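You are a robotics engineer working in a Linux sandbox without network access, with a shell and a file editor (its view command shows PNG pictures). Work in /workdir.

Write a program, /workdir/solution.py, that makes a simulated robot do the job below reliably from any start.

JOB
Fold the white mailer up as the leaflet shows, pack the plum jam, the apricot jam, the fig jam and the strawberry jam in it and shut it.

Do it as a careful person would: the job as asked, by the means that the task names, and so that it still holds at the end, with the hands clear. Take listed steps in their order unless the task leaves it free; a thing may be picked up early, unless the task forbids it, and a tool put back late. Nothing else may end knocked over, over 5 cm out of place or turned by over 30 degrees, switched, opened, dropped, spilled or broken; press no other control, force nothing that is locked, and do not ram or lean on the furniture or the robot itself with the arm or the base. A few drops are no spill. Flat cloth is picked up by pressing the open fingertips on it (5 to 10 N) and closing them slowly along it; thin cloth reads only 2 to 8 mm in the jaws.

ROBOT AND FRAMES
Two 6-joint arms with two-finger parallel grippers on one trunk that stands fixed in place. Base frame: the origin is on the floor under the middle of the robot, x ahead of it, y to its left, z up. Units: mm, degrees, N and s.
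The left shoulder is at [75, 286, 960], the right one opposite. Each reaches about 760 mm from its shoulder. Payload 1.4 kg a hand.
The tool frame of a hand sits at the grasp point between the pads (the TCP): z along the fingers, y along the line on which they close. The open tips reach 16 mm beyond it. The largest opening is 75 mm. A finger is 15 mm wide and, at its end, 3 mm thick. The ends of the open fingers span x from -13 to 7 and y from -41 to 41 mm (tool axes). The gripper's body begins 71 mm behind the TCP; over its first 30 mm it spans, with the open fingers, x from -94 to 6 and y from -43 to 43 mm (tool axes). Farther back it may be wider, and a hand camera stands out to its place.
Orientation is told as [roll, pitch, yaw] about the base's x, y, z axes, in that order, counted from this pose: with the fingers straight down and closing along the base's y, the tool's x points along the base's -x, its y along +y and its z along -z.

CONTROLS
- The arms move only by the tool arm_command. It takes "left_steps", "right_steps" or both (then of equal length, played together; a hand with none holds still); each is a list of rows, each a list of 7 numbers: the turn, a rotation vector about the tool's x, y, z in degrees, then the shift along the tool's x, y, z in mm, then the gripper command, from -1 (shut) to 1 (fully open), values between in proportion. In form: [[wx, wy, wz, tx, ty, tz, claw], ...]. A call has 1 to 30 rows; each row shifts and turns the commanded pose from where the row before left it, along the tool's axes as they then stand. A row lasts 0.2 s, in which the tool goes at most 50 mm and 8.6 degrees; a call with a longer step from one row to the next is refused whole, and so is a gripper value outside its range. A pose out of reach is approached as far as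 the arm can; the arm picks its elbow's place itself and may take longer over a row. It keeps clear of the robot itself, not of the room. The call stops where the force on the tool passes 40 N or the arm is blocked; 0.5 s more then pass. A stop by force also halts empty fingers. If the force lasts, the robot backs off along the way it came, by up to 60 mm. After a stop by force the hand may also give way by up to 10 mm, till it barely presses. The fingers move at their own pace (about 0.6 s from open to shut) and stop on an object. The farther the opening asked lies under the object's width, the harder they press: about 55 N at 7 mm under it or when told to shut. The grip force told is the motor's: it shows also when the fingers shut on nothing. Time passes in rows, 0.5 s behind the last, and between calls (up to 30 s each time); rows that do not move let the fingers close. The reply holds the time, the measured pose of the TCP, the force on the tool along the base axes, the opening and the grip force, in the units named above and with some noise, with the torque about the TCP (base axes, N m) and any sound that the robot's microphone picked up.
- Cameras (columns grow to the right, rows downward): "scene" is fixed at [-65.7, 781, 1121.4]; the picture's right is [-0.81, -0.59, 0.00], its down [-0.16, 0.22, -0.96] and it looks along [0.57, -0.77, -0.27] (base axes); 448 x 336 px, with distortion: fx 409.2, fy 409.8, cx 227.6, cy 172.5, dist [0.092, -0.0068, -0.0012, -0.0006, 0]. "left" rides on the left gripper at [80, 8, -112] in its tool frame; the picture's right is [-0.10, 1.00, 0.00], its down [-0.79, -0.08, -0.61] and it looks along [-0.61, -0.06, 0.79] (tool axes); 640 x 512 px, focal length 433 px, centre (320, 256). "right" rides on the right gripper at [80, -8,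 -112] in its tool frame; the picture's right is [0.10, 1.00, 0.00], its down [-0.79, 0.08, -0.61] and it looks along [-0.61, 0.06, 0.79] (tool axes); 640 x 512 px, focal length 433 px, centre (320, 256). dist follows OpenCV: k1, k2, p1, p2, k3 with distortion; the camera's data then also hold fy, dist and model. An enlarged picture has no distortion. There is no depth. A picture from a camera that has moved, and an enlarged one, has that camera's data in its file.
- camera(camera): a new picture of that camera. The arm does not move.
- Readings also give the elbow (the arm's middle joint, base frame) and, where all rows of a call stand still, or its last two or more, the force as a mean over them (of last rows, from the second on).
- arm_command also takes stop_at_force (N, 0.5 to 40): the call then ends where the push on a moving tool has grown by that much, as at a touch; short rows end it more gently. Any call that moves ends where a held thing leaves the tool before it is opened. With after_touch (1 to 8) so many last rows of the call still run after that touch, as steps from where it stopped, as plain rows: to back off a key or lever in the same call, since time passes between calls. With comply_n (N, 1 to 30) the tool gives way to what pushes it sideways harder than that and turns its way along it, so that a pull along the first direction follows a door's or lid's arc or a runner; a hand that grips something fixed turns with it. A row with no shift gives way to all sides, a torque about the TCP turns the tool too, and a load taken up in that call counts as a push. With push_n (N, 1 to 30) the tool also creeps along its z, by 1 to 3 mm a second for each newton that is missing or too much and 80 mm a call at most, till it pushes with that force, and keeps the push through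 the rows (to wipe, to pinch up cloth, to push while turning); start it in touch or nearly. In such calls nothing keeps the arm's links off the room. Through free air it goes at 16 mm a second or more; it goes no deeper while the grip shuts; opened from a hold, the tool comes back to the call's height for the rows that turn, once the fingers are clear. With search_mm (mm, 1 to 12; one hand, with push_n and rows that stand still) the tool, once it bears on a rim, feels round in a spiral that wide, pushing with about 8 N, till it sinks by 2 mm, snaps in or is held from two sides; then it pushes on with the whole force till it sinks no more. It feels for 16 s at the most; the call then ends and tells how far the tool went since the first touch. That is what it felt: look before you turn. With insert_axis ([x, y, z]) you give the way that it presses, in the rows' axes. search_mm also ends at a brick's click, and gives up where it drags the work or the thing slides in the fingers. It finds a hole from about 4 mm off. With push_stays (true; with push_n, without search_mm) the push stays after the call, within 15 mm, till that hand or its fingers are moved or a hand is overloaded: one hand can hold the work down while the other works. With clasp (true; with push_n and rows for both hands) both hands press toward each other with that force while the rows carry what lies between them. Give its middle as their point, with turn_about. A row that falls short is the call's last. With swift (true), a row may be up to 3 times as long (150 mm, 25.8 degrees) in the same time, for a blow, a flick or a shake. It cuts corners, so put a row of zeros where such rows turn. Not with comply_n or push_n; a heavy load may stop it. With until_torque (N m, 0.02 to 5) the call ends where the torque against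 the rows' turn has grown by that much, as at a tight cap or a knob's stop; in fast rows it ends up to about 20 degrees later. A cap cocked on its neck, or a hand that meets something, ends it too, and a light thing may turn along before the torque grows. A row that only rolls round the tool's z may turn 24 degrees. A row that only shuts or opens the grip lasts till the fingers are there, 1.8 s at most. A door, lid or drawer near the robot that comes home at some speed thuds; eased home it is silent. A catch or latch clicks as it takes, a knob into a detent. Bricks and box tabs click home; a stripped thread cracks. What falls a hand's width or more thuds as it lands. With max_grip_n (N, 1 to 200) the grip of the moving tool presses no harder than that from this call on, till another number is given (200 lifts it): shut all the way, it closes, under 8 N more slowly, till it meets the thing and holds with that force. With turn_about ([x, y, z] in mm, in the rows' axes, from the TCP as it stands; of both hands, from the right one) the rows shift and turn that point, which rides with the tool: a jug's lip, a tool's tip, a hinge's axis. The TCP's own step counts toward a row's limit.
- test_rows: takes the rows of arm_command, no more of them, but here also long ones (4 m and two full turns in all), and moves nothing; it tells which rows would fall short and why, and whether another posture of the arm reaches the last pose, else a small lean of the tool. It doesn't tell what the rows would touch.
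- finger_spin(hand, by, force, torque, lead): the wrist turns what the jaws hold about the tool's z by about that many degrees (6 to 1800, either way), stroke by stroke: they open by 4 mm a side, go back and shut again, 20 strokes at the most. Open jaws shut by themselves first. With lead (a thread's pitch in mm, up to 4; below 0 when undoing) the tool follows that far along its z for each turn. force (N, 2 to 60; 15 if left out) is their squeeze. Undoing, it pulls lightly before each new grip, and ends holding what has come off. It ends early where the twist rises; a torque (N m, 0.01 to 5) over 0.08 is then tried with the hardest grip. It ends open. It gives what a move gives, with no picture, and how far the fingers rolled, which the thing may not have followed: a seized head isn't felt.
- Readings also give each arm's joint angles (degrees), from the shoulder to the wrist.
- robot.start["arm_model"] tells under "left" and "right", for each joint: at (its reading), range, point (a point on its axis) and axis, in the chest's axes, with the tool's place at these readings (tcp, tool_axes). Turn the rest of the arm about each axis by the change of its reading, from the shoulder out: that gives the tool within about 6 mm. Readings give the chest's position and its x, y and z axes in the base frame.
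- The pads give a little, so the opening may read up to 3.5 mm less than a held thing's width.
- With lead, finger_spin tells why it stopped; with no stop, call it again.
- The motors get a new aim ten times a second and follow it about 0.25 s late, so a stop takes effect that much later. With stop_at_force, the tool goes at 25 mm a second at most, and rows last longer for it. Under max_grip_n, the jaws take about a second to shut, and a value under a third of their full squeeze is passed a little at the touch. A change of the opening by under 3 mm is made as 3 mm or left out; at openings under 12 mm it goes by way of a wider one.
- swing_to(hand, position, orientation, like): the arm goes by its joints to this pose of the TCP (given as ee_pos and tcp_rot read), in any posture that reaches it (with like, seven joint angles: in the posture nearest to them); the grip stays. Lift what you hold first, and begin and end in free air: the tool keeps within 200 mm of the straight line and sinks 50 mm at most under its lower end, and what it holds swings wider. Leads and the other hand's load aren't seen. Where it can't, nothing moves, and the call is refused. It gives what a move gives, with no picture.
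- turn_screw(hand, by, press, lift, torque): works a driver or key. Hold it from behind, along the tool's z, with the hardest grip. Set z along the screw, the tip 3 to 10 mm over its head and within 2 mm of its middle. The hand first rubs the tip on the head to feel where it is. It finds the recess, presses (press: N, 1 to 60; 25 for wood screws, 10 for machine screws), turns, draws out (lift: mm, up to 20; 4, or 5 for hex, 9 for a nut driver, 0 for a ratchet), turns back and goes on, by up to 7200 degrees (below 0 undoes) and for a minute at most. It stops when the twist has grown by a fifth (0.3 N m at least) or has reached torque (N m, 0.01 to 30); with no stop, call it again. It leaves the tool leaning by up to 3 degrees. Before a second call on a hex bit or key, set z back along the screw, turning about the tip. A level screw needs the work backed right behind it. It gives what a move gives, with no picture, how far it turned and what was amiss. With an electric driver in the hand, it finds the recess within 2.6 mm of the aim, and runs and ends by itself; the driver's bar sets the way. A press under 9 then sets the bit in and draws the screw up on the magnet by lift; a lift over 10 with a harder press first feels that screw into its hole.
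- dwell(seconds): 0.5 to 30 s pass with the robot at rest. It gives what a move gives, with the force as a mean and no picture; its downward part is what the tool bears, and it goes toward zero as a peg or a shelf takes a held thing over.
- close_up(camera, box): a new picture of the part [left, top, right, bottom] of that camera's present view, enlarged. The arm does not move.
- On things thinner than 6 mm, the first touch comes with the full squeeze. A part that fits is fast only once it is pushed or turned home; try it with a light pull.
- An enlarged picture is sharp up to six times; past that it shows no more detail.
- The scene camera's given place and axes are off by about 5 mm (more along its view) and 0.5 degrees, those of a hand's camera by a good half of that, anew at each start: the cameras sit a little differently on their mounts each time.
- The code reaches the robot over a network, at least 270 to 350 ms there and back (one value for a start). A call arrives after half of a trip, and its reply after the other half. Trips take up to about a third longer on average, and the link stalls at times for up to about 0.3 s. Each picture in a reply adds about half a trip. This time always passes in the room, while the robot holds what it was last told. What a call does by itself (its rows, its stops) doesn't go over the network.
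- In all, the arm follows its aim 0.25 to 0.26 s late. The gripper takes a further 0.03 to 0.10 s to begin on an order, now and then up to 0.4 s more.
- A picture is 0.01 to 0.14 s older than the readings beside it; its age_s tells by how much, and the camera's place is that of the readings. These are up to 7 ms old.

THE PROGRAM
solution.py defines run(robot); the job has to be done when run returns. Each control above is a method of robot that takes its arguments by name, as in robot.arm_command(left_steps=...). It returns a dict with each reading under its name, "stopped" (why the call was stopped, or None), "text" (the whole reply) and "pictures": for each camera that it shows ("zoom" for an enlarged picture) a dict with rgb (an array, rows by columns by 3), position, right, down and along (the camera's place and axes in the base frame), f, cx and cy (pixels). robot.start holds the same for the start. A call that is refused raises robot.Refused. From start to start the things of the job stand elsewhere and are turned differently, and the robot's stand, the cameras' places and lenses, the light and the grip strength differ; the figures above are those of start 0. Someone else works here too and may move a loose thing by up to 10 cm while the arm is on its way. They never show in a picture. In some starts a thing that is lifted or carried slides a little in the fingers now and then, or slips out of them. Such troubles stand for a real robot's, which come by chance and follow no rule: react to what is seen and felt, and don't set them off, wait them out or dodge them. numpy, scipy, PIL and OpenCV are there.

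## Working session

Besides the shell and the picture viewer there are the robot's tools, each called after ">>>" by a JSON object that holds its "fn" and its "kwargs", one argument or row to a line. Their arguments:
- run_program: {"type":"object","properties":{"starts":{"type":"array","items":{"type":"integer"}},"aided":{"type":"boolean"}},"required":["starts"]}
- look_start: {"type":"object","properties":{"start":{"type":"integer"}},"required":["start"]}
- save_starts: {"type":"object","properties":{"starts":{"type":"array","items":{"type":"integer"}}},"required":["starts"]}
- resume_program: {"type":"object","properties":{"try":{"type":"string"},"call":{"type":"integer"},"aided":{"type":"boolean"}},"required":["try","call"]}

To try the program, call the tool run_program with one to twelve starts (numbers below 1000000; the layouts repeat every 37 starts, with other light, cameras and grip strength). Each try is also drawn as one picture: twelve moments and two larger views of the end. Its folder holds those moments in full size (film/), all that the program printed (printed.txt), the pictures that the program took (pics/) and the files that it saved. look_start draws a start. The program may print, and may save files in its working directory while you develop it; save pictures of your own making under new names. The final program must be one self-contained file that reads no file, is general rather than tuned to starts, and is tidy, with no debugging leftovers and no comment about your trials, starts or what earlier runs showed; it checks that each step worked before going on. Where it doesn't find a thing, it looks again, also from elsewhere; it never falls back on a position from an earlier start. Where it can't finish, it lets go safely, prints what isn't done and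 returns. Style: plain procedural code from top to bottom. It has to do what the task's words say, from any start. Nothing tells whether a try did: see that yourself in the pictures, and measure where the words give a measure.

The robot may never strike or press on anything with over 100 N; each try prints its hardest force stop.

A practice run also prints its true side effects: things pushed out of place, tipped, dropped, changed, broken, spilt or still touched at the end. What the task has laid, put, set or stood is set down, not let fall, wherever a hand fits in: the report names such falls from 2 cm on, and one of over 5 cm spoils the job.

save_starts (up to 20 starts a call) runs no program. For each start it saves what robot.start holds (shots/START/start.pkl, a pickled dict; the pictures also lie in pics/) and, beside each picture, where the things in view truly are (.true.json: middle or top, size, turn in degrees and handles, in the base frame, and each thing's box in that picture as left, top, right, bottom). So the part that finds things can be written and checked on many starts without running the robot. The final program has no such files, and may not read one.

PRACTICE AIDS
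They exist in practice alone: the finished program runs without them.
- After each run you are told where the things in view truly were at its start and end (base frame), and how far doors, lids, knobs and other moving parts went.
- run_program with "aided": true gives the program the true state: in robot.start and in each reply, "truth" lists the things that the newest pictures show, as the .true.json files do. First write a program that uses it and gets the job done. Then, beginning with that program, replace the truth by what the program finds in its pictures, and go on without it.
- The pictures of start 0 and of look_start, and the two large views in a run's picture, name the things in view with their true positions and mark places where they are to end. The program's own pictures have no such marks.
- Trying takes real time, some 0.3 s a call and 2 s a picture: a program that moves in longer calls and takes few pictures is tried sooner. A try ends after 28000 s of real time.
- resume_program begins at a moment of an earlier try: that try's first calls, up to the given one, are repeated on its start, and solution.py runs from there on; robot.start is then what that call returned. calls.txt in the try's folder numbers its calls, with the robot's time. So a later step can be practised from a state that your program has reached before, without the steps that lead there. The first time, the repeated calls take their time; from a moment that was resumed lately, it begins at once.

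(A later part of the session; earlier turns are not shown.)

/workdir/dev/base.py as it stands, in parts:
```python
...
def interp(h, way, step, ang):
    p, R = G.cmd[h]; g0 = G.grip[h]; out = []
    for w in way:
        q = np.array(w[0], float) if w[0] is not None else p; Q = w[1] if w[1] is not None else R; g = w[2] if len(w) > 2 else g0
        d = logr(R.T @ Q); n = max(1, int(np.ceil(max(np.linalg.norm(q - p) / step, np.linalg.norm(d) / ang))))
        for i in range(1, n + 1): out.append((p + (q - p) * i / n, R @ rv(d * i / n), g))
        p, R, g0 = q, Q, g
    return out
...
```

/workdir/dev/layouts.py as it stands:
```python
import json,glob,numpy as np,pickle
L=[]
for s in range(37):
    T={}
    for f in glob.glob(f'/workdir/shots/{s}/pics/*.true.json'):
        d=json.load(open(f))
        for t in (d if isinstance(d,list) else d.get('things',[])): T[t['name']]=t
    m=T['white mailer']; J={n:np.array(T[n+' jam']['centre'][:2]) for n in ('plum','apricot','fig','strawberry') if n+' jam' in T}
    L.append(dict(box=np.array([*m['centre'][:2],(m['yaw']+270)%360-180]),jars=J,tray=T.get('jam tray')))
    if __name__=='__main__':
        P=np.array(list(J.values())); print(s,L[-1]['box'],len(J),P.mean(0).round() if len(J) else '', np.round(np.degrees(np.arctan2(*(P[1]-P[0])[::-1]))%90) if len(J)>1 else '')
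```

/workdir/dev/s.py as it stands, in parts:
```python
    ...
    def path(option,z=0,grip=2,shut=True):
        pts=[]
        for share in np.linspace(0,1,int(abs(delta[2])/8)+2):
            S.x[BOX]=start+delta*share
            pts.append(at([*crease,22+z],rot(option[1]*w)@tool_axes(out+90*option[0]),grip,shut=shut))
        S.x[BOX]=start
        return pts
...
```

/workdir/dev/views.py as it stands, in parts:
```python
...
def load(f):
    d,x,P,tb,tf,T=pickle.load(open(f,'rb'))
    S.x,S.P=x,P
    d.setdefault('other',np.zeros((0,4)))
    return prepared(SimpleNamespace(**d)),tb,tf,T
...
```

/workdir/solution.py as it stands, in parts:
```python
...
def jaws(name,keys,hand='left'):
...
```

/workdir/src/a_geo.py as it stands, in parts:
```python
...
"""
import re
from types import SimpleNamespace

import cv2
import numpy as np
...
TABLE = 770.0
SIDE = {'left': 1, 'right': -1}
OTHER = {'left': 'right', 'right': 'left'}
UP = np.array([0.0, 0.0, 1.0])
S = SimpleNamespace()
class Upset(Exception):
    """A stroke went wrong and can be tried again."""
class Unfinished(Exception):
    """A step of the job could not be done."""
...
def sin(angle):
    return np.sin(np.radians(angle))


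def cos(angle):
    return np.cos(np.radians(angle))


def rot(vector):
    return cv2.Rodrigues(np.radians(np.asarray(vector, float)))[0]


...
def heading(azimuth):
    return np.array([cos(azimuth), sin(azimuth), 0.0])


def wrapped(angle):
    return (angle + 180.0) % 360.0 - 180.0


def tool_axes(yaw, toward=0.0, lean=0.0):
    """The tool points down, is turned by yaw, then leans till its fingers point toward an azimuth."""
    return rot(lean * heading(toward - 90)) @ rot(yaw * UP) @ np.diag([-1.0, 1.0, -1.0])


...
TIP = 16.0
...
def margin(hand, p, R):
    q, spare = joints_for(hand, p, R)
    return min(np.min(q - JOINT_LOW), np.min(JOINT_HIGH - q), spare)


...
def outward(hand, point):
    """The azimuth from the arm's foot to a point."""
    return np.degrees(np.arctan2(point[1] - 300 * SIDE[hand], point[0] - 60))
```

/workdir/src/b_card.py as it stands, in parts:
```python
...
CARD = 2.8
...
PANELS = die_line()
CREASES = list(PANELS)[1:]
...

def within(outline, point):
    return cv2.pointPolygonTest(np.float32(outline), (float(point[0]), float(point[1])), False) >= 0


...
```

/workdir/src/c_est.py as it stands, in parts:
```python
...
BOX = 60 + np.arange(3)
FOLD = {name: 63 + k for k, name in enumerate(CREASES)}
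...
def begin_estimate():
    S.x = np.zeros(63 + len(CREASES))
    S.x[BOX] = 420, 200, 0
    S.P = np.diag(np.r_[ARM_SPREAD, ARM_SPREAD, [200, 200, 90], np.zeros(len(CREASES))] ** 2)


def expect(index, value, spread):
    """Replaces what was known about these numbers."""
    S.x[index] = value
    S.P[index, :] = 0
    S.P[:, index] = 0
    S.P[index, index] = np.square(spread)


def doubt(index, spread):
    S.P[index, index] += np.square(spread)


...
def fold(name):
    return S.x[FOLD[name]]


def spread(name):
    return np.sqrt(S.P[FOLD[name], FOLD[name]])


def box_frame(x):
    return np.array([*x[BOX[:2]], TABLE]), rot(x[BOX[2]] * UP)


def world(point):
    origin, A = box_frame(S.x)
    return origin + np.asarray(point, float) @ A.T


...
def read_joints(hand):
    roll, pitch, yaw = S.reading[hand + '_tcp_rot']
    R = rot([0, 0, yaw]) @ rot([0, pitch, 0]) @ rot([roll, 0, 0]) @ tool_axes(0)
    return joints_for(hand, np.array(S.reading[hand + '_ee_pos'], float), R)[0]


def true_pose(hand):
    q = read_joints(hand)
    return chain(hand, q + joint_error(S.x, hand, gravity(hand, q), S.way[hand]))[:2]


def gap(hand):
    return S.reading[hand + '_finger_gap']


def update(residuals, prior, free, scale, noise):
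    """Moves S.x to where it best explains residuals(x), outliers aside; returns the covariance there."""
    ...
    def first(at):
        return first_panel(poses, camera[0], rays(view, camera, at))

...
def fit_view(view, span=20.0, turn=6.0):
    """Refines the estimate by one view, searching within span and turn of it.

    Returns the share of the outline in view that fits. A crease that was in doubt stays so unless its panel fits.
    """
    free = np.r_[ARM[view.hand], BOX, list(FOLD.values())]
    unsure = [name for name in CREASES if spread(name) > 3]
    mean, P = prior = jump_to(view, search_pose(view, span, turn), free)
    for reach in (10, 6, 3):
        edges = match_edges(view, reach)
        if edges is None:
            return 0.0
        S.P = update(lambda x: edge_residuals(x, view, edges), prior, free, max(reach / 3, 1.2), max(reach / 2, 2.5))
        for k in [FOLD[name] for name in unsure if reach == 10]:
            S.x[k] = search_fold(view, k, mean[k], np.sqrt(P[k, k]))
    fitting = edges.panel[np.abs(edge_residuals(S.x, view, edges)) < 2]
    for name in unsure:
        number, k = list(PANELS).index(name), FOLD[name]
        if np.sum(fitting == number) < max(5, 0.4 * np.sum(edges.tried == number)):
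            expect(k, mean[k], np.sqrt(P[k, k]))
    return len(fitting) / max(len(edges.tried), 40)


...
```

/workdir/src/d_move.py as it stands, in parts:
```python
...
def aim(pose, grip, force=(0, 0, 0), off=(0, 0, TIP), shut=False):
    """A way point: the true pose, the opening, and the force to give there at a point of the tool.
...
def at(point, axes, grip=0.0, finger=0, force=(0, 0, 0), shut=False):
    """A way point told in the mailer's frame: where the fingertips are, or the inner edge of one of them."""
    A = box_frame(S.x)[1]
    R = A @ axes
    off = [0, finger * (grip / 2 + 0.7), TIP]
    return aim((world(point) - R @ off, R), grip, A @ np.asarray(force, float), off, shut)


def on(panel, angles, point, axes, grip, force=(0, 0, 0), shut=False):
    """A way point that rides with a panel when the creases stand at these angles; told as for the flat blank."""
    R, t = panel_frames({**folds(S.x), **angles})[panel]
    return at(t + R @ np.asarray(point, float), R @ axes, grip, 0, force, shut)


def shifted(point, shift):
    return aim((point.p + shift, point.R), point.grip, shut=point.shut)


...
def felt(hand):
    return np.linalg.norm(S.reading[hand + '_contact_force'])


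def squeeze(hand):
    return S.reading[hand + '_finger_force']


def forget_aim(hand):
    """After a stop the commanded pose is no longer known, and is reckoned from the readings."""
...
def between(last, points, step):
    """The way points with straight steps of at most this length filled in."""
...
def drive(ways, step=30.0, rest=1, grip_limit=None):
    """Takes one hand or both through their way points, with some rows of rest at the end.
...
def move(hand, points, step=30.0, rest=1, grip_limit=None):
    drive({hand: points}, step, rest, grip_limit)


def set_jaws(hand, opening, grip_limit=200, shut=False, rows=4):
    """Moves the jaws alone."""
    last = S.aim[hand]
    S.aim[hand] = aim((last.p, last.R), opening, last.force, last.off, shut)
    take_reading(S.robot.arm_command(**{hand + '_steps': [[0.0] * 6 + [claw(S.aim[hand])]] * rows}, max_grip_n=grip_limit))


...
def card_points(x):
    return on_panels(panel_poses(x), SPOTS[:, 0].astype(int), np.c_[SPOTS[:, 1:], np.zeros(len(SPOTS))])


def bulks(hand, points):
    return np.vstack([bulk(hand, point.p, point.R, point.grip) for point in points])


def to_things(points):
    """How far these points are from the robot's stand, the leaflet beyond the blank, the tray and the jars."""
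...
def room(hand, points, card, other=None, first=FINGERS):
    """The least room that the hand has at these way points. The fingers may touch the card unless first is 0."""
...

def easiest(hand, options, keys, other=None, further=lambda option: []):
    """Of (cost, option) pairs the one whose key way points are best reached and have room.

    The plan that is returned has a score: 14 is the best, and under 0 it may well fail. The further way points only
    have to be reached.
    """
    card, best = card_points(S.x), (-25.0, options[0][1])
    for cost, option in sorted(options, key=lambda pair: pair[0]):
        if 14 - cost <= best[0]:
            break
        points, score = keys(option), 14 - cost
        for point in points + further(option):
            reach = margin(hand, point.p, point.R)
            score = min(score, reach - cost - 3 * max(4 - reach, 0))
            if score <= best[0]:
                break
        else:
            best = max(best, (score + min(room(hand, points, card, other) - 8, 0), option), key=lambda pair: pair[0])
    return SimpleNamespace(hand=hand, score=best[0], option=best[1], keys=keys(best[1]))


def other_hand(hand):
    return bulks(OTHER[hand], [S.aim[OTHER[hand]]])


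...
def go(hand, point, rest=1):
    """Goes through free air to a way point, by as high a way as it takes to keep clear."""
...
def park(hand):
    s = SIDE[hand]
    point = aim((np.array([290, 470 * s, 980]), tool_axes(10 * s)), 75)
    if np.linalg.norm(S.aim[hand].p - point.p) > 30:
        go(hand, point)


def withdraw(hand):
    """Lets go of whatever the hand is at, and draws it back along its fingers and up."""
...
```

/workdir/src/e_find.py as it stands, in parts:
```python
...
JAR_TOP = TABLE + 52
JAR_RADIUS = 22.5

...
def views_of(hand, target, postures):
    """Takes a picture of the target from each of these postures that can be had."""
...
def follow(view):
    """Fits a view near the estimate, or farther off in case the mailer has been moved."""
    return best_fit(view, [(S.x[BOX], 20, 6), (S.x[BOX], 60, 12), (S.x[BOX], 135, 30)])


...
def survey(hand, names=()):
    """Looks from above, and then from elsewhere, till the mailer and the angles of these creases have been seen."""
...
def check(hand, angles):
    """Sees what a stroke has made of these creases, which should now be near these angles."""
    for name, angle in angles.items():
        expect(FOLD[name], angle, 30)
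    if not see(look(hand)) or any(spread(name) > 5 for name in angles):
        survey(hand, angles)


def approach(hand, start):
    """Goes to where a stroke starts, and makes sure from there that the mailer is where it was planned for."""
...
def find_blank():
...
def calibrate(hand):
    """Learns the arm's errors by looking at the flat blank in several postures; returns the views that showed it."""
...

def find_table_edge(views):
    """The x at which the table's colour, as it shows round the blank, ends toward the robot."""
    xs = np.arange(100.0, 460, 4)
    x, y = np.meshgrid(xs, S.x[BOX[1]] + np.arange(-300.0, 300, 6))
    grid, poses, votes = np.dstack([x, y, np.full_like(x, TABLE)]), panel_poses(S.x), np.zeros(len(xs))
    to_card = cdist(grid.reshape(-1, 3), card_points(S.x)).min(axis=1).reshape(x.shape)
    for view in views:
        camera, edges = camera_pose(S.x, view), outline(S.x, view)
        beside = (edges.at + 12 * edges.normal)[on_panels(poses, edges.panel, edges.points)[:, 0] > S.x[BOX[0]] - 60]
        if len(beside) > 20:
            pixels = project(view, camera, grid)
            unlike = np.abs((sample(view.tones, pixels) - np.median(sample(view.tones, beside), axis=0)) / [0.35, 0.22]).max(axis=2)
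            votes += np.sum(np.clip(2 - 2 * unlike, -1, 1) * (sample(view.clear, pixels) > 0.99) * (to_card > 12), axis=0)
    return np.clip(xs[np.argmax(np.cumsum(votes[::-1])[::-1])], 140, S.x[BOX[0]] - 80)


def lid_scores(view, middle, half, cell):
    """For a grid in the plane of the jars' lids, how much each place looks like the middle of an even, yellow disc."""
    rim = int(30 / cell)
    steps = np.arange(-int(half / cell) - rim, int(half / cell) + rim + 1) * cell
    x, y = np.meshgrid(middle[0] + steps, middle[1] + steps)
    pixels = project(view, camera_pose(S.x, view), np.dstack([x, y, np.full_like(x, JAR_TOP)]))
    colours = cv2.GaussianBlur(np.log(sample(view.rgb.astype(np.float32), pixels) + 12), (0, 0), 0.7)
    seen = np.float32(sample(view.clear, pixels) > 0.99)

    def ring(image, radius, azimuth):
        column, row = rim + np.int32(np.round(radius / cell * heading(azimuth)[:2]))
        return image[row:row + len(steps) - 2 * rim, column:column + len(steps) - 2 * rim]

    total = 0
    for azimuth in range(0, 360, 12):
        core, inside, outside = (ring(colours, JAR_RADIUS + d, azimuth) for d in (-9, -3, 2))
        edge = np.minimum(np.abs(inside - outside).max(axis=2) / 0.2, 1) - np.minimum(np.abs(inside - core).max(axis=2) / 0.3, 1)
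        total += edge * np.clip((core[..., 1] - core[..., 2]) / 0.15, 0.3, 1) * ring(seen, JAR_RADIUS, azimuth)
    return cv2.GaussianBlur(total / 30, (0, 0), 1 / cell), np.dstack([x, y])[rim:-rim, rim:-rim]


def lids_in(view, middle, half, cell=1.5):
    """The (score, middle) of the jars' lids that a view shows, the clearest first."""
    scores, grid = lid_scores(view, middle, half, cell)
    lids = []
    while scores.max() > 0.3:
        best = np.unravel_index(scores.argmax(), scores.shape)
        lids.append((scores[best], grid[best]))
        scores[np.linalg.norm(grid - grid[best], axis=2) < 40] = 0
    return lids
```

View /workdir/pics/m.png

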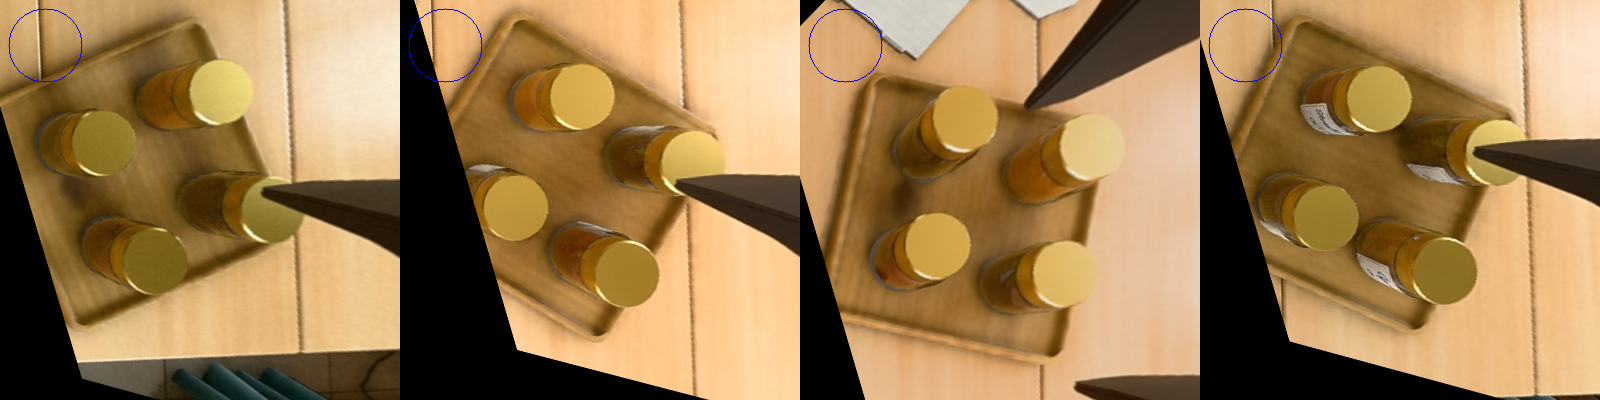

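```bash
cd /workdir && python3 - <<'E'
p='src/e_find.py'; s=open(p).read()
s=s.replace("JAR_RADIUS = 22.5","LID_RADIUS = 19.5")
i=s.index("    total = 0\n    for azimuth in range(0, 360, 12)"); j=s.index("def lids_in")
s=s[:i]+'''    yellow, edge, yellower = colours @ np.float32([-0.7, 1, -0.3]), 0, 0
    for azimuth in range(0, 360, 12):
        core, inside, outside = (ring(colours, LID_RADIUS + d, azimuth) for d in (-8, -3, 2))
        shown = ring(seen, LID_RADIUS, azimuth) / 30
        edge += shown * (np.minimum(np.abs(inside - outside).max(axis=2) / 0.15, 1) - np.minimum(np.abs(inside - core).max(axis=2) / 0.3, 1))
        yellower += shown * np.clip((ring(yellow, LID_RADIUS - 6, azimuth) - ring(yellow, LID_RADIUS + 6, azimuth)) / 0.06, -1, 1)
    return cv2.GaussianBlur(edge * np.clip(yellower + 0.3, 0, 1), (0, 0), 1 / cell), np.dstack([x, y])[rim:-rim, rim:-rim]


'''+s[j:]
s=s.replace("scores.max() > 0.3","scores.max() > 0.2")
open(p,'w').write(s)
E
cat > dev/jtest.py <<'E'
import sys,time; sys.path.insert(0,'/workdir/dev')
from views import *
from layouts import L
np.set_printoptions(precision=0,suppress=True,linewidth=200)
for s in (0,18,21,26):
  for f in sorted(glob.glob(f'/workdir/runs/074_start{s}/v*.pkl'))[-2:]:
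    v=load(f)[0]; J=np.array(list(L[s]['jars'].values()))
    print(s,[(round(float(a),2),(b-J[np.linalg.norm(J-b,axis=1).argmin()]).round().tolist()) for a,b in lids_in(v,(480,-170),280)])
E
python3 dev/jtest.py
```

```text
0 [(0.81, [-4.0, 16.0]), (0.76, [-6.0, 12.0]), (0.48, [-10.0, 14.0]), (0.32, [26.0, 269.0]), (0.31, [-19.0, 209.0]), (0.29, [139.0, -94.0]), (0.29, [-92.0, 210.0]), (0.27, [-41.0, 24.0]), (0.25, [96.0, -94.0]), (0.24, [-13.0, -36.0]), (0.22, [-42.0, 30.0])]
0 [(0.8, [-4.0, 13.0]), (0.68, [-5.0, 18.0]), (0.54, [-8.0, 16.0]), (0.3, [-91.0, 227.0]), (0.24, [42.0, -11.0]), (0.2, [152.0, 167.0])]
18 [(0.87, [4.0, 7.0]), (0.79, [0.0, 8.0]), (0.77, [4.0, 11.0]), (0.36, [-84.0, 148.0]), (0.33, [50.0, 222.0]), (0.31, [-1.0, 168.0]), (0.26, [82.0, 148.0]), (0.26, [0.0, 12.0]), (0.25, [41.0, 296.0]), (0.23, [11.0, -33.0])]
18 [(0.83, [2.0, 10.0]), (0.73, [2.0, 14.0]), (0.33, [40.0, 316.0]), (0.33, [-79.0, 170.0]), (0.3, [0.0, 186.0]), (0.28, [24.0, 26.0]), (0.22, [82.0, 164.0])]
21 [(0.84, [10.0, 2.0]), (0.66, [8.0, 1.0]), (0.61, [8.0, 4.0]), (0.48, [7.0, 2.0]), (0.33, [-23.0, 61.0]), (0.33, [55.0, 84.0]), (0.29, [-35.0, -30.0]), (0.23, [18.0, -173.0]), (0.22, [-41.0, -17.0])]
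21 [(0.87, [12.0, 4.0]), (0.72, [10.0, 2.0]), (0.49, [10.0, 4.0]), (0.33, [-59.0, 108.0]), (0.32, [-22.0, 76.0]), (0.3, [10.0, 6.0]), (0.21, [82.0, -101.0])]
26 [(0.84, [8.0, 9.0]), (0.78, [7.0, 11.0]), (0.74, [5.0, 8.0]), (0.35, [-8.0, 174.0]), (0.3, [20.0, 308.0]), (0.26, [90.0, 142.0]), (0.24, [-22.0, 29.0]), (0.22, [-37.0, 36.0])]
26 [(0.76, [6.0, 10.0]), (0.73, [6.0, 12.0]), (0.34, [-7.0, 190.0]), (0.34, [22.0, 326.0]), (0.32, [66.0, 220.0]), (0.26, [-36.0, 50.0]), (0.25, [94.0, 156.0])]
```

```bash
cd /workdir && python3 - <<'E'
p='src/a_geo.py'; s=open(p).read()
s=s.replace("import re\nfrom types","import re\nfrom functools import partial\nfrom itertools import product\nfrom types")
open(p,'w').write(s)
p='src/b_card.py'; s=open(p).read()
s=s.replace('''def within(''','''def family(name):
    """The numbers of a panel and of all that hang on it."""
    return [list(PANELS).index(name)] + [k for child in CREASES if PANELS[child][0] == name for k in family(child)]


def within(''')
open(p,'w').write(s)
p='src/c_est.py'; s=open(p).read()
s=s.replace('''        number, k = list(PANELS).index(name), FOLD[name]
        if np.sum(fitting == number) < max(5, 0.4 * np.sum(edges.tried == number)):
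''','''        k = FOLD[name]
        if np.isin(fitting, family(name)).sum() < max(5, 0.4 * np.isin(edges.tried, family(name)).sum()):
''')
open(p,'w').write(s)
p='src/d_move.py'; s=open(p).read()
i=s.index("def easiest"); j=s.index("def other_hand")
s=s[:i]+'''def easiest(hand, point, options, keys, other=None, further=lambda P: []):
    """Plans a stroke: of the (cost, option) pairs it takes the one whose key way points are best reached and have room.

    point(option, ...) makes the stroke's way points; keys and further list some, given that function with the option
    filled in. The further ones only have to be reached. A score of 14 is the best, and under 0 the stroke may well fail.
    """
    card, best = card_points(S.x), (-25.0, options[0][1])
    for cost, option in sorted(options, key=lambda pair: pair[0]):
        score, P = 14 - cost, partial(point, option)
        if score <= best[0]:
            break
        for key in keys(P) + further(P):
            reach = margin(hand, key.p, key.R)
            score = min(score, reach - cost - 3 * max(4 - reach, 0))
            if score <= best[0]:
                break
        else:
            best = max(best, (score + min(room(hand, keys(P), card, other) - 8, 0), option), key=lambda pair: pair[0])
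    P = partial(point, best[1])
    return SimpleNamespace(hand=hand, score=best[0], option=best[1], point=P, bulk=bulks(hand, keys(P) + further(P)))


'''+s[j:]
open(p,'w').write(s)
p='src/e_find.py'; s=open(p).read()
s=s.replace("scores.max() > 0.2","scores.max() > 0.42")
s=s.replace('''    """The (score, middle) of the jars' lids that a view shows, the clearest first."""''','''    """The middles of the jars' lids that a view shows, the clearest first."""''')
s=s.replace('''        best = np.unravel_index(scores.argmax(), scores.shape)
        lids.append((scores[best], grid[best]))
        scores[np.linalg.norm(grid - grid[best], axis=2) < 40] = 0
''','''        lids.append(grid[np.unravel_index(scores.argmax(), scores.shape)])
        scores[np.linalg.norm(grid - lids[-1], axis=2) < 40] = 0
''')
s=s.replace('''def find_table_edge(views):
    """The x at which the table's colour, as it shows round the blank, ends toward the robot."""
''','''def find_table_edge(views):
    """The x at which the table's colour, as it shows round the blank, ends toward the robot."""
    views = views + [view for view in views_of('left', np.array([270, S.x[BOX[1]] + 150, TABLE]), [(90, 0, 0, 320)]) if follow(view)]
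''')
s=s.rstrip()+'''


def in_mailer(lid):
    origin, A = box_frame(S.x)
    return np.all(np.abs((lid - origin[:2]) @ A[:2, :2]) < [55, 80])


def find_jars(count):
    """Looks over the right half of the table till it has seen this many jars standing outside the mailer."""
    park('left')
    S.jars = []
    for posture in ((0, 0, 0, 300), (50, 0, 15, 300), (-50, 0, 15, 300)):
        for place in ((500, -200), (450, -320), (500, -70), (600, -200), (420, 20)):
            for view in views_of('right', np.array([*place, JAR_TOP]), [posture]):
                for lid in lids_in(view, place, 270):
                    if not in_mailer(lid) and all(np.linalg.norm(lid - jar) > 40 for jar in S.jars):
                        S.jars.append(lid)
                if len(S.jars) >= count:
                    return
    raise Unfinished(f'only {len(S.jars)} of {count} jars were found')


def tray_under(jars):
    """The middle and the axes of the square tray on which the four jars stand."""
    sides = [complex(*(a - b)) for a, b in product(jars, jars) if 60 < np.linalg.norm(a - b) < 100]
    return np.array([*np.mean(jars, axis=0), TABLE]), rot(np.angle(sum(side ** 4 for side in sides), deg=True) / 4 * UP)


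'''
open(p,'w').write(s)
E
cat > src/f_place.py <<'E'
# ---------------------------------------------------------------- trying again, and putting the mailer where a stroke can be done

# The flaps that can be raised from flat: a point on the crease, the way that the flap lies from there, and its depth.
FLAPS = {('wing', 1): ((186, 76.7), 90, 51.8), ('wing', -1): ((186, -76.7), -90, 51.8), 'tuck': ((231, 0), 0, 56),
         'front': ((-57.5, 0), 180, 62.5), ('inner', 1): ((0, 158), 90, 58), ('inner', -1): ((0, -158), -90, 58)}
WINGS = [('wing', 1), ('wing', -1)]


def clear_hands():
    for hand in sorted(SIDE, key=lambda hand: hand in S.holding):
        withdraw(hand)


def recover():
    """After an upset: lets go, and sees how things stand."""
    doubt(BOX, (10, 10, 4))
    for hand in SIDE:
        try:
            clear_hands()
            return survey(hand, [name for name in CREASES if spread(name) > 20])
        except Upset:
            pass


def until(done, stroke, what, tries=4):
    """Repeats a stroke, which is told the number of the try, till its work is seen to be done."""
    for attempt in range(tries):
        if done():
            return
        try:
            stroke(attempt)
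        except Upset:
            recover()
    if not done():
        raise Unfinished(what)


def moved_with(points, place):
    """Where points that ride with the mailer come to when it is put at this place: x, y and azimuth."""
    return (points - box_frame(S.x)[0]) @ rot((place[2] - S.x[BOX[2]]) * UP).T + [*place[:2], TABLE]


def leeway(card, place, inset):
    """How far the mailer would be from other things at this place, and from coming within inset of the table's edge."""
    return min(to_things(moved_with(card, place)).min(), place[0] - S.edge - inset + 8)


def route(target):
    """Places for the mailer on its way to the target, bulging out where the straight way is not clear."""
    start, card, routes = S.x[BOX], card_points(S.x), []
    way = np.array([*(target - start)[:2], wrapped(target[2] - start[2])])
    shares = np.linspace(0, 1, int(max(abs(way[2]) / 8, np.linalg.norm(way[:2]) / 30)) + 3)[:, None]
    for bulge in ((0, 0), (0, 40), (-40, 0), (40, 0), (-40, 50), (40, 50), (0, 90), (-50, 100), (50, 100)):
        places = start + shares * way + sin(180 * shares) * [*bulge, 0]
        routes.append((min(5, *(leeway(card, place, 30) for place in places[1:-1])) - np.hypot(*bulge) / 50, places))
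    return max(routes, key=lambda pair: pair[0])[1]


def handles():
    """The flaps that stand firmly enough to drag the mailer by."""
    names = ['front'] if fold('back') > 20 else [*WINGS, 'front', 'tuck']
    return [name for name in names if 55 < fold(name) < 115 and not S.packed]


def plan_drag(hand, name, places):
    crease, out, _ = FLAPS[name]

    def point(option, z=0, grip=2, shut=False, place=None):
        flip, slant, _ = option
        here = at([*crease, 22 + z], rot(slant * heading(out)) @ tool_axes(out + 90 * flip), grip, shut=shut)
        if place is None:
            return here
        return aim((moved_with(here.p, place), rot((place[2] - S.x[BOX[2]]) * UP) @ here.R), grip, shut=shut)

    counts = {max(int(len(places) * share), 2) for share in (1, 0.75, 0.5, 0.3)}
    options = [(abs(slant) / 6 + 20 * (1 - count / len(places)), (flip, slant, count))
               for flip in (1, -1) for slant in range(-36, 37, 6) for count in counts]
    return easiest(hand, point, options, lambda P: [P(0, 44), P(65, 44)],
                   further=lambda P: [P(z, place=place) for place in places[P.args[0][2] - 1:0:-2] for z in (0, 65)])


def drag(target):
    """Drags the mailer by a standing flap toward a place, as far as one grip allows."""
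    places = route(target)
    plan = max((plan_drag(hand, name, places) for hand in SIDE for name in handles()),
               key=lambda plan: plan.score + 3 * (plan.hand == 'left'))
    hand, P, places = plan.hand, plan.point, places[1:plan.option[2]]
    approach(hand, lambda: P(65, 44))
    move(hand, [P(0, 44)], 15)
    move(hand, [P(shut=True)], 15, 5, 30)
    if gap(hand) < 1.2:
        raise Upset('the jaws missed the flap')
    doubt(BOX, (30, 30, 10))
    move(hand, [P(2, shut=True, place=place) for place in places], 12, 2)
    S.x[BOX] = places[-1]
    move(hand, [P(), P(0, 40), P(0, 40), P(65, 44)], 15, 2, 200)
    check(hand, {})


def best_place(usual, planner, inset):
    """The place near the usual one at which the planner's strokes score best, and that score."""
    x, card, best = S.x, card_points(S.x), (-np.inf, S.x[BOX], -np.inf)
    usual = np.array([max(usual[0], S.edge + inset), *usual[1:]])
    steps = np.array(list(product(range(-120, 121, 30), range(-120, 201, 40), range(-75, 76, 15))), float)
    costs = np.linalg.norm(steps / [45, 50, 15], axis=1)
    for cost, place in zip(np.sort(costs), usual + steps[np.argsort(costs)]):
        if 10 - cost <= best[0] or cost > 4 and best[2] > 4:
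            break
        if leeway(card, place, inset) >= 8:
            S.x = x.copy()
            S.x[BOX] = place
            score = min(planner().score, 10)
            S.x = x
            best = max(best, (score - cost, place, score), key=lambda entry: entry[0])
    return best[1:]


def placed_for(usual, planner, inset=45):
    """The planner's plan, after the mailer has been dragged to a better place for it if need be."""
    target, enough = None, 9
    for _ in range(5):
        plan = planner()
        if not handles() or plan.score >= enough and leeway(card_points(S.x), S.x[BOX], inset) > -5:
            break
        if target is None:
            target, score = best_place(usual, planner, inset)
            enough = min(enough, score - 3)
        elif np.linalg.norm((target - S.x[BOX])[:2]) < 15 and abs(wrapped(target[2] - S.x[BOX[2]])) < 6:
            break
        else:
            drag(target)
    else:
        plan = planner()
    if plan.score < -20:
        raise Upset('the stroke cannot be reached')
    return plan


E
cat > src/g_fold.py <<'E'
# ---------------------------------------------------------------- creasing flaps that lie flat
# A crease keeps about 0.6 of what it is bent beyond 14 degrees, so a flap has to go far past upright to stay upright.

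def plan_jaws(hand, name, keys):
    """Plans a stroke in which one fingertip pins the card inside a crease while the jaws tilt about it."""
    crease, out, _ = FLAPS[name]
    way = heading(out)

    def point(option, inside, tilt, grip, z=0, press=0, shut=False, share=1):
        flip, slant = option
        aside = {'tuck': -30 * flip, 'front': -30}.get(name, 0)
        pivot = np.array([crease[0], crease[1] + aside, CARD + z + 4 * abs(sin(slant))]) - inside * way
        axes = rot(tilt * heading(out - 90)) @ rot(slant * way) @ tool_axes(out + 90 * flip)
        result = at(pivot, axes, grip, flip, [0, 0, -press], shut)
        result.off[1] *= share
        return result

    options = [(abs(slant) / 6, (flip, slant)) for flip in (1, -1) for slant in range(-35, 36, 5)]
    return easiest(hand, point, options, lambda P: [P(*key) for key in keys])


def plan_lift(hand, name):
    depth, tilt = FLAPS[name][2], 46 if name[0] == 'inner' else 54
    plan = plan_jaws(hand, name, [(65 - depth, -6, 75, 0, 16), (7, -6, 75, 70), (7, tilt, depth), (7, tilt, 75, 8)])
    plan.tilt = tilt
    return plan


def lift_flap(plan, name, attempt):
    """Hooks the free edge of a flat flap with one fingertip and swings it up, so that it keeps standing off the table."""
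    hand, J, depth = plan.hand, plan.point, FLAPS[name][2]
    bias, press = ((-2.6, 16), (-4, 16), (-3.2, 20), (-5, 18), (-1.5, 16))[attempt % 5]
    wide, inside, near = 65 - depth, 7, depth + 5

    def hooked(angle, force):
        return J(inside, bias + angle, np.hypot(span - (depth - 1) * (1 - cos(angle)), (depth - 1) * sin(angle)), 0, force, True)

    approach(hand, lambda: J(wide, -6, 75, 70))
    doubt(FOLD[name], 25)
    move(hand, [J(wide, -6, 75, 20), J(wide, -6, 75, 5), J(wide, -6, 75, 3.5, 4, share=-1)] + [J(inside, -6, near, 3, 4, share=-1)] * 2
         + [J(inside, bias, near, -1, press, share=0.4)] * 2, 12, 0, 9)
    span, tilt = gap(hand), bias + 14
    move(hand, [hooked(angle, press) for angle in (0, 0, 0.7, 1.5, 2.2, 3, 4, 6, 9, 14)], 10)
    if gap(hand) > depth - 5 and squeeze(hand) > 3:
        inside, span, tilt = inside + gap(hand) - span, gap(hand), plan.tilt
        move(hand, [hooked(angle, 20) for angle in np.linspace(16, tilt - bias, 8)], 10, 2, 12)
    span = gap(hand)
    move(hand, [J(inside, tilt, span, 3), J(inside, tilt, min(span + 14, 75), 4), J(inside, tilt, 75, 8), J(inside - 4, tilt / 2, 75, 30),
                J(inside - 4, 0, 75, 70)], 10, 2, 200)
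    check(hand, {name: 0.45 * tilt * (span > depth - 12)})


def plan_fold(hand, name, angle):
    depth = FLAPS[name][2]
    inside = 69 - depth * cos(angle)
    return plan_jaws(hand, name, [(inside, -1, 75, 0, 18), (inside, -1, 75, depth * sin(angle) + 45), (inside, 54, 50), (inside, 54, 8)])


def fold_flap(plan, name):
    """Gets a fingertip behind a flap that stands off the table and shuts the jaws over it."""
    hand, J, depth, start = plan.hand, plan.point, FLAPS[name][2], fold(name)
    inside, height = 69 - depth * cos(start), depth * sin(start)
    approach(hand, lambda: J(inside, -1, 75, height + 45))
    doubt(FOLD[name], 35)
    arc = []
    for angle in np.arange(start + 2, 170, 4):
        edge = np.array([inside + depth * cos(angle), depth * sin(angle)])
        reach = np.sqrt(max(edge @ edge - height ** 2, 100))
        tilt = np.degrees(np.arctan2(edge[1], edge[0]) - np.arctan2(height, reach))
        if tilt > 54:
            break
        arc.append(J(inside, tilt, min(reach - 4, 75), 0, 20))
    move(hand, [J(inside, -1, 75, 15), J(inside, -1, 75, -2), J(inside, 1, 75, 0, 18)] + [J(inside, 1, 66, 0, 18)] * 2 + arc, 12, 0, 10)
    move(hand, [J(inside, 54, grip, 0, 17) for grip in np.linspace(reach - 6, 7, 12)], 10, 3, 200)
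    move(hand, [J(inside, 54, 30, 0, 10), J(inside, 39, 60, 0, 4), J(inside, 20, 75, 4), J(inside, 0, 75, 85)], 10, 2)
    check(hand, {name: 77})


def plan_press(hand, name):
    depth = FLAPS[name][2]
    inside = min(depth + 6, 68 - depth * cos(fold(name)))
    plan = plan_jaws(hand, name, [(inside, 0, 75, 0, 16), (inside, 0, 75, depth + 30), (inside, 25, inside), (inside, 42, 32)])
    plan.inside = inside
    return plan


def press_flap(plan, name):
    """Presses a standing flap down nearly flat on its panel, after which it stays upright."""
    hand, J, depth, inside = plan.hand, plan.point, FLAPS[name][2], plan.inside
    approach(hand, lambda: J(inside, 0, 75, depth + 30))
    doubt(FOLD[name], 25)
    move(hand, [J(inside, 0, 75, 15), J(inside, 0, 75, -2), J(inside, 3, 75, 0, 16)], 12)
    arc = [J(inside, 12, inside + 8, 0, 18), J(inside, 25, inside + 2, 0, 20)]
    for angle in np.linspace(125, 168, 9):
        radius = np.interp(angle, [125, 170], [0.6 * inside, depth - 11])
        du, dz = inside + radius * cos(angle) + 2 * sin(angle), radius * sin(angle) - 2 * cos(angle) - 1.4
        arc.append(J(inside, np.degrees(np.arctan2(dz, du)), np.hypot(du, dz) - 1, 0, 24, share=angle <= 140))
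    move(hand, arc, 10, 4)
    move(hand, [J(inside, 30, 35, 0, 14), J(inside, 25, inside, 0, 6), J(inside, 8, 75, 2), J(inside - 5, 0, 75, depth + 35)], 14, 2)
    check(hand, {name: 92})


def raise_flap(name, least, usual, hand='left'):
    """Works on a flap till it stays at this angle or more."""
    def stroke(attempt):
        if fold(name) < 13:
            lift_flap(placed_for(usual, lambda: plan_lift(hand, name)), name, attempt)
        elif fold(name) < 60 or name not in WINGS:
            fold_flap(placed_for(usual, lambda: plan_fold(hand, name, fold(name))), name)
        else:
            press_flap(placed_for(usual, lambda: plan_press(hand, name)), name)

    until(lambda: fold(name) >= least, stroke, 'a flap of the blank could not be raised', 10)


def crease_flaps():
    """Creases what cannot be backed up later: the lid's wings and tuck, and the inner walls. The first gives a handle."""
    def ease(choice):
        hand, name = choice
        return min(plan_lift(hand, name).score, plan_fold(hand, name, 25).score) + 4 * (hand == 'left') + 3 * (name in WINGS)

    hand, name = max(product(SIDE, [*WINGS, 'front', 'tuck']), key=ease)
    raise_flap(name, 60, S.x[BOX], hand)
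    for name in WINGS:
        raise_flap(name, 84, (380, 195, 12))
    for name in (('inner', 1), ('inner', -1)):
        raise_flap(name, 13, (385, 200, 8))
    raise_flap('tuck', 68, (360, 185, 62))


# ---------------------------------------------------------------- the front and the back wall

def plan_hold(hand, options, grip, press, worker):
    """Plans how a hand presses the floor down with its fingertips, clear of the working hand."""
    def point(option, z=0, force=0):
        return at([*option[0], CARD + z], tool_axes(*option[1:]), grip, 0, [0, 0, -force])

    plan = easiest(hand, point, options, lambda P: [P(0, press), P(100)], worker)
    plan.press = press
    return plan


def hold_down(plan):
    hand, P = plan.hand, plan.point
    approach(hand, lambda: P(100))
    move(hand, [P(12), P(-2), P(0, plan.press)], 15)
    S.holding[hand] = S.aim[hand]


def with_holder(plan, holder):
    plan.holder, plan.score = holder, min(plan.score, holder.score + 3)
    return plan


def let_go(hand):
    """Lifts the holding hand straight up."""
    point = S.holding.pop(hand)
    move(hand, [shifted(point, 4 * UP), shifted(point, 100 * UP)], 15)


def plan_front_wall():
    def point(option, angle, force=0, up=0):
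        place = [-57.5 - 48 * cos(angle) - 2 * sin(angle), -25, 1.4 + 48 * sin(angle) - 1.4 * cos(angle) + up]
        return at(place, tool_axes(*option), 0, 0, [force * sin(angle), 0, force * cos(angle)])

    options = [(abs(lean - 25) / 4 + toward / 10, (yaw, toward, lean)) for yaw in (90, 0, -90) for toward in (0, 15, 30, 45) for lean in (15, 25, 35)]
    plan = easiest('right', point, options, lambda P: [P(50, up=60), P(50), P(110), P(165)])
    azimuth = outward('left', world([60, 50, 0])) - S.x[BOX[2]]
    options = [(lean / 8 + abs(yaw) / 30 + abs(toward) / 30 + cost, (spot, azimuth + yaw, azimuth + toward, lean))
               for cost, spot in ((0, (42, 55)), (1, (85, 50))) for yaw in range(-90, 91, 30) for toward in range(-60, 61, 30) for lean in (10, 20, 30, 40)]
    return with_holder(plan, plan_hold('left', options, 0, 20, plan.bulk))


def raise_front_wall(_):
    """Presses the front wall far inward, so that it stays upright; that bends its ears back."""
    plan = placed_for((390, 160, 22), plan_front_wall)
    P = plan.point
    hold_down(plan.holder)
    approach('right', lambda: P(50, up=60))
    doubt(FOLD['front'], 25)
    for s in (1, -1):
        expect(FOLD['front ear', s], -40, 15)
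    move('right', [P(50), P(75, 1), P(100, 3), P(120, 4), P(135, 5)], 12)
    for angle, force in ((145, 6), (153, 8), (160, 10), (163, 13), (163, 16)):
        move('right', [P(angle, force)], 6, 4)
    move('right', [P(163, 16)] * 6 + [P(150, 3), P(120), P(90), P(60), P(60, up=60)], 12, 2)
    let_go('left')
    check('right', {'front': 95})


# How the back wall is swung over by the left wing: its angle, the lid's slope, and the push along u and z.
BACK_SWING = [(0, 0, 0, 0), (10, 10, 0, 1), (20, 20, 0, 1), (30, 26, -1, 1), (45, 33, -3, 1), (60, 35, -5, 0), (75, 35, -7, -2),
              (90, 33, -8, -4), (105, 32, -9, -6), (120, 32, -8, -8), (135, 32, -6, -10), (148, 34, -4, -12), (160, 36, -2, -15),
              (166, 38, -1, -18)]


def wing_point(option, s, angles, out=28, grip=2, shut=False, force=(0, 0, 0)):
    """A way point with the jaws astride a wing, the fingertips so far out from its crease."""
    flip, slant = option
    return on(('wing', s), angles, [182, s * (76.7 + out), 0], rot(slant * UP) @ tool_axes(flip, -90 * s, 90), grip, force, shut)


def plan_back_wall():
    def point(option, back, slope, wing=45, **more):
        return wing_point(option, 1, {'back': back, 'lid': slope - back, ('wing', 1): wing}, **more)

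    start = (fold('back'), fold('back') + fold('lid'), fold(('wing', 1)))
    plan = easiest('left', point, [(abs(slant - 10) / 2, (0, slant)) for slant in (10, 5, 15, 20)], lambda P: [P(*start, out=100, grip=40), P(*start)],
                   further=lambda P: [P(back, slope) for back, slope, *_ in BACK_SWING[1::3]] + [P(86, 11, 72, out=95, grip=44)])
    options = [((lean - 30) / 4, ((-23, 8), 0, 0, lean)) for lean in (30, 34, 38, 42)]
    return with_holder(plan, plan_hold('right', options, 70, 22, plan.bulk))


def raise_back_wall(_):
    """Holds the lid by its left wing and drives the back wall far inward with it, so that the wall stays upright."""
    plan = placed_for((390, 160, 22), plan_back_wall)
    G, wing = plan.point, ('wing', 1)
    hold_down(plan.holder)
    holder = S.holding['right']
    start = (fold('back'), fold('back') + fold('lid'), fold(wing))
    approach('left', lambda: G(*start, out=100, grip=40))
    move('left', [G(*start, grip=40)], 15)
    move('left', [G(*start, shut=True)], 10, 3, 200)
    if gap('left') < 1.2:
        raise Upset('the jaws missed the wing')
    doubt([FOLD['back'], FOLD['lid'], FOLD[wing]], 35)
    for s in (1, -1):
        expect(FOLD['back ear', s], -38, 15)
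    stages = [stage for stage in BACK_SWING if stage[0] >= start[0]]
    for part in (stages[:-8], stages[-8:-4], stages[-4:-1], stages[-1:] * 8):
        if part:
            braced = aim((holder.p, holder.R), holder.grip, holder.force - part[-1][2] * heading(S.x[BOX[2]]))
            drive({'left': [G(back, slope, shut=True, force=(du, 0, dz)) for back, slope, du, dz in part], 'right': [braced]}, 12)
    back_up = [G(back, slope, shut=True) for back, slope in ((150, 36), (135, 36), (120, 32), (100, 22))] + [G(86, 11, 68, shut=True)]
    drive({'left': back_up, 'right': [holder]}, 12)
    move('left', [G(86, 11, 72, grip=44)] * 2 + [G(86, 11, 76, out=95, grip=44)], 12, 2)
    let_go('right')
    for name, angle in (('back', 84), ('lid', -74), (wing, 69)):
        expect(FOLD[name], angle, 8)
    survey('left', ['back', 'lid'])


# ---------------------------------------------------------------- the sides

def plan_ear(hand, wall):
    """Plans how one fingertip sweeps an ear in round the wall's end and the jaws pinch it to the wall."""
    s, k, name = SIDE[hand], 1 if wall == 'back' else -1, (wall + ' ear', SIDE[hand])

    def point(option, du, dv, grip, low=0, force=(0, 0), up=0):
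        flip, yaw, roll, lean = option
        z = 33 - 21 * low
        axes = rot([0, 12 * k * low, 0]) @ tool_axes(90 * s * flip + yaw, -90 * s + yaw, lean - (16 if flip > 0 else 2) * low) @ rot(roll * UP)
        place = [k * (57.5 + z * cos(fold(wall)) / sin(fold(wall)) + du), s * (84.8 + dv), z + up]
        return at(place, axes, grip, k * s * flip, [k * force[0], s * force[1], 0])

    behind = max(52 * sin(-fold(name)), 0) + 14
    options = [(abs(yaw) / 4 + abs(roll) / 4 + abs(lean - 44) / 3, (flip, yaw, roll, lean))
               for flip in (1, -1) for yaw in range(-15, 16, 5) for roll in (-10, -5, 0, 5, 10) for lean in (36, 40, 44, 48)]
    plan = easiest(hand, point, options, lambda P: [P(behind, 60, 15, 1, up=50), P(behind, 26, 15, 1), P(-20, 28, 40, 1), P(-33, 2, 54),
                                                    P(-26, -22, 44), P(-9, -22, 10), P(-30, 60, 54, up=60)])
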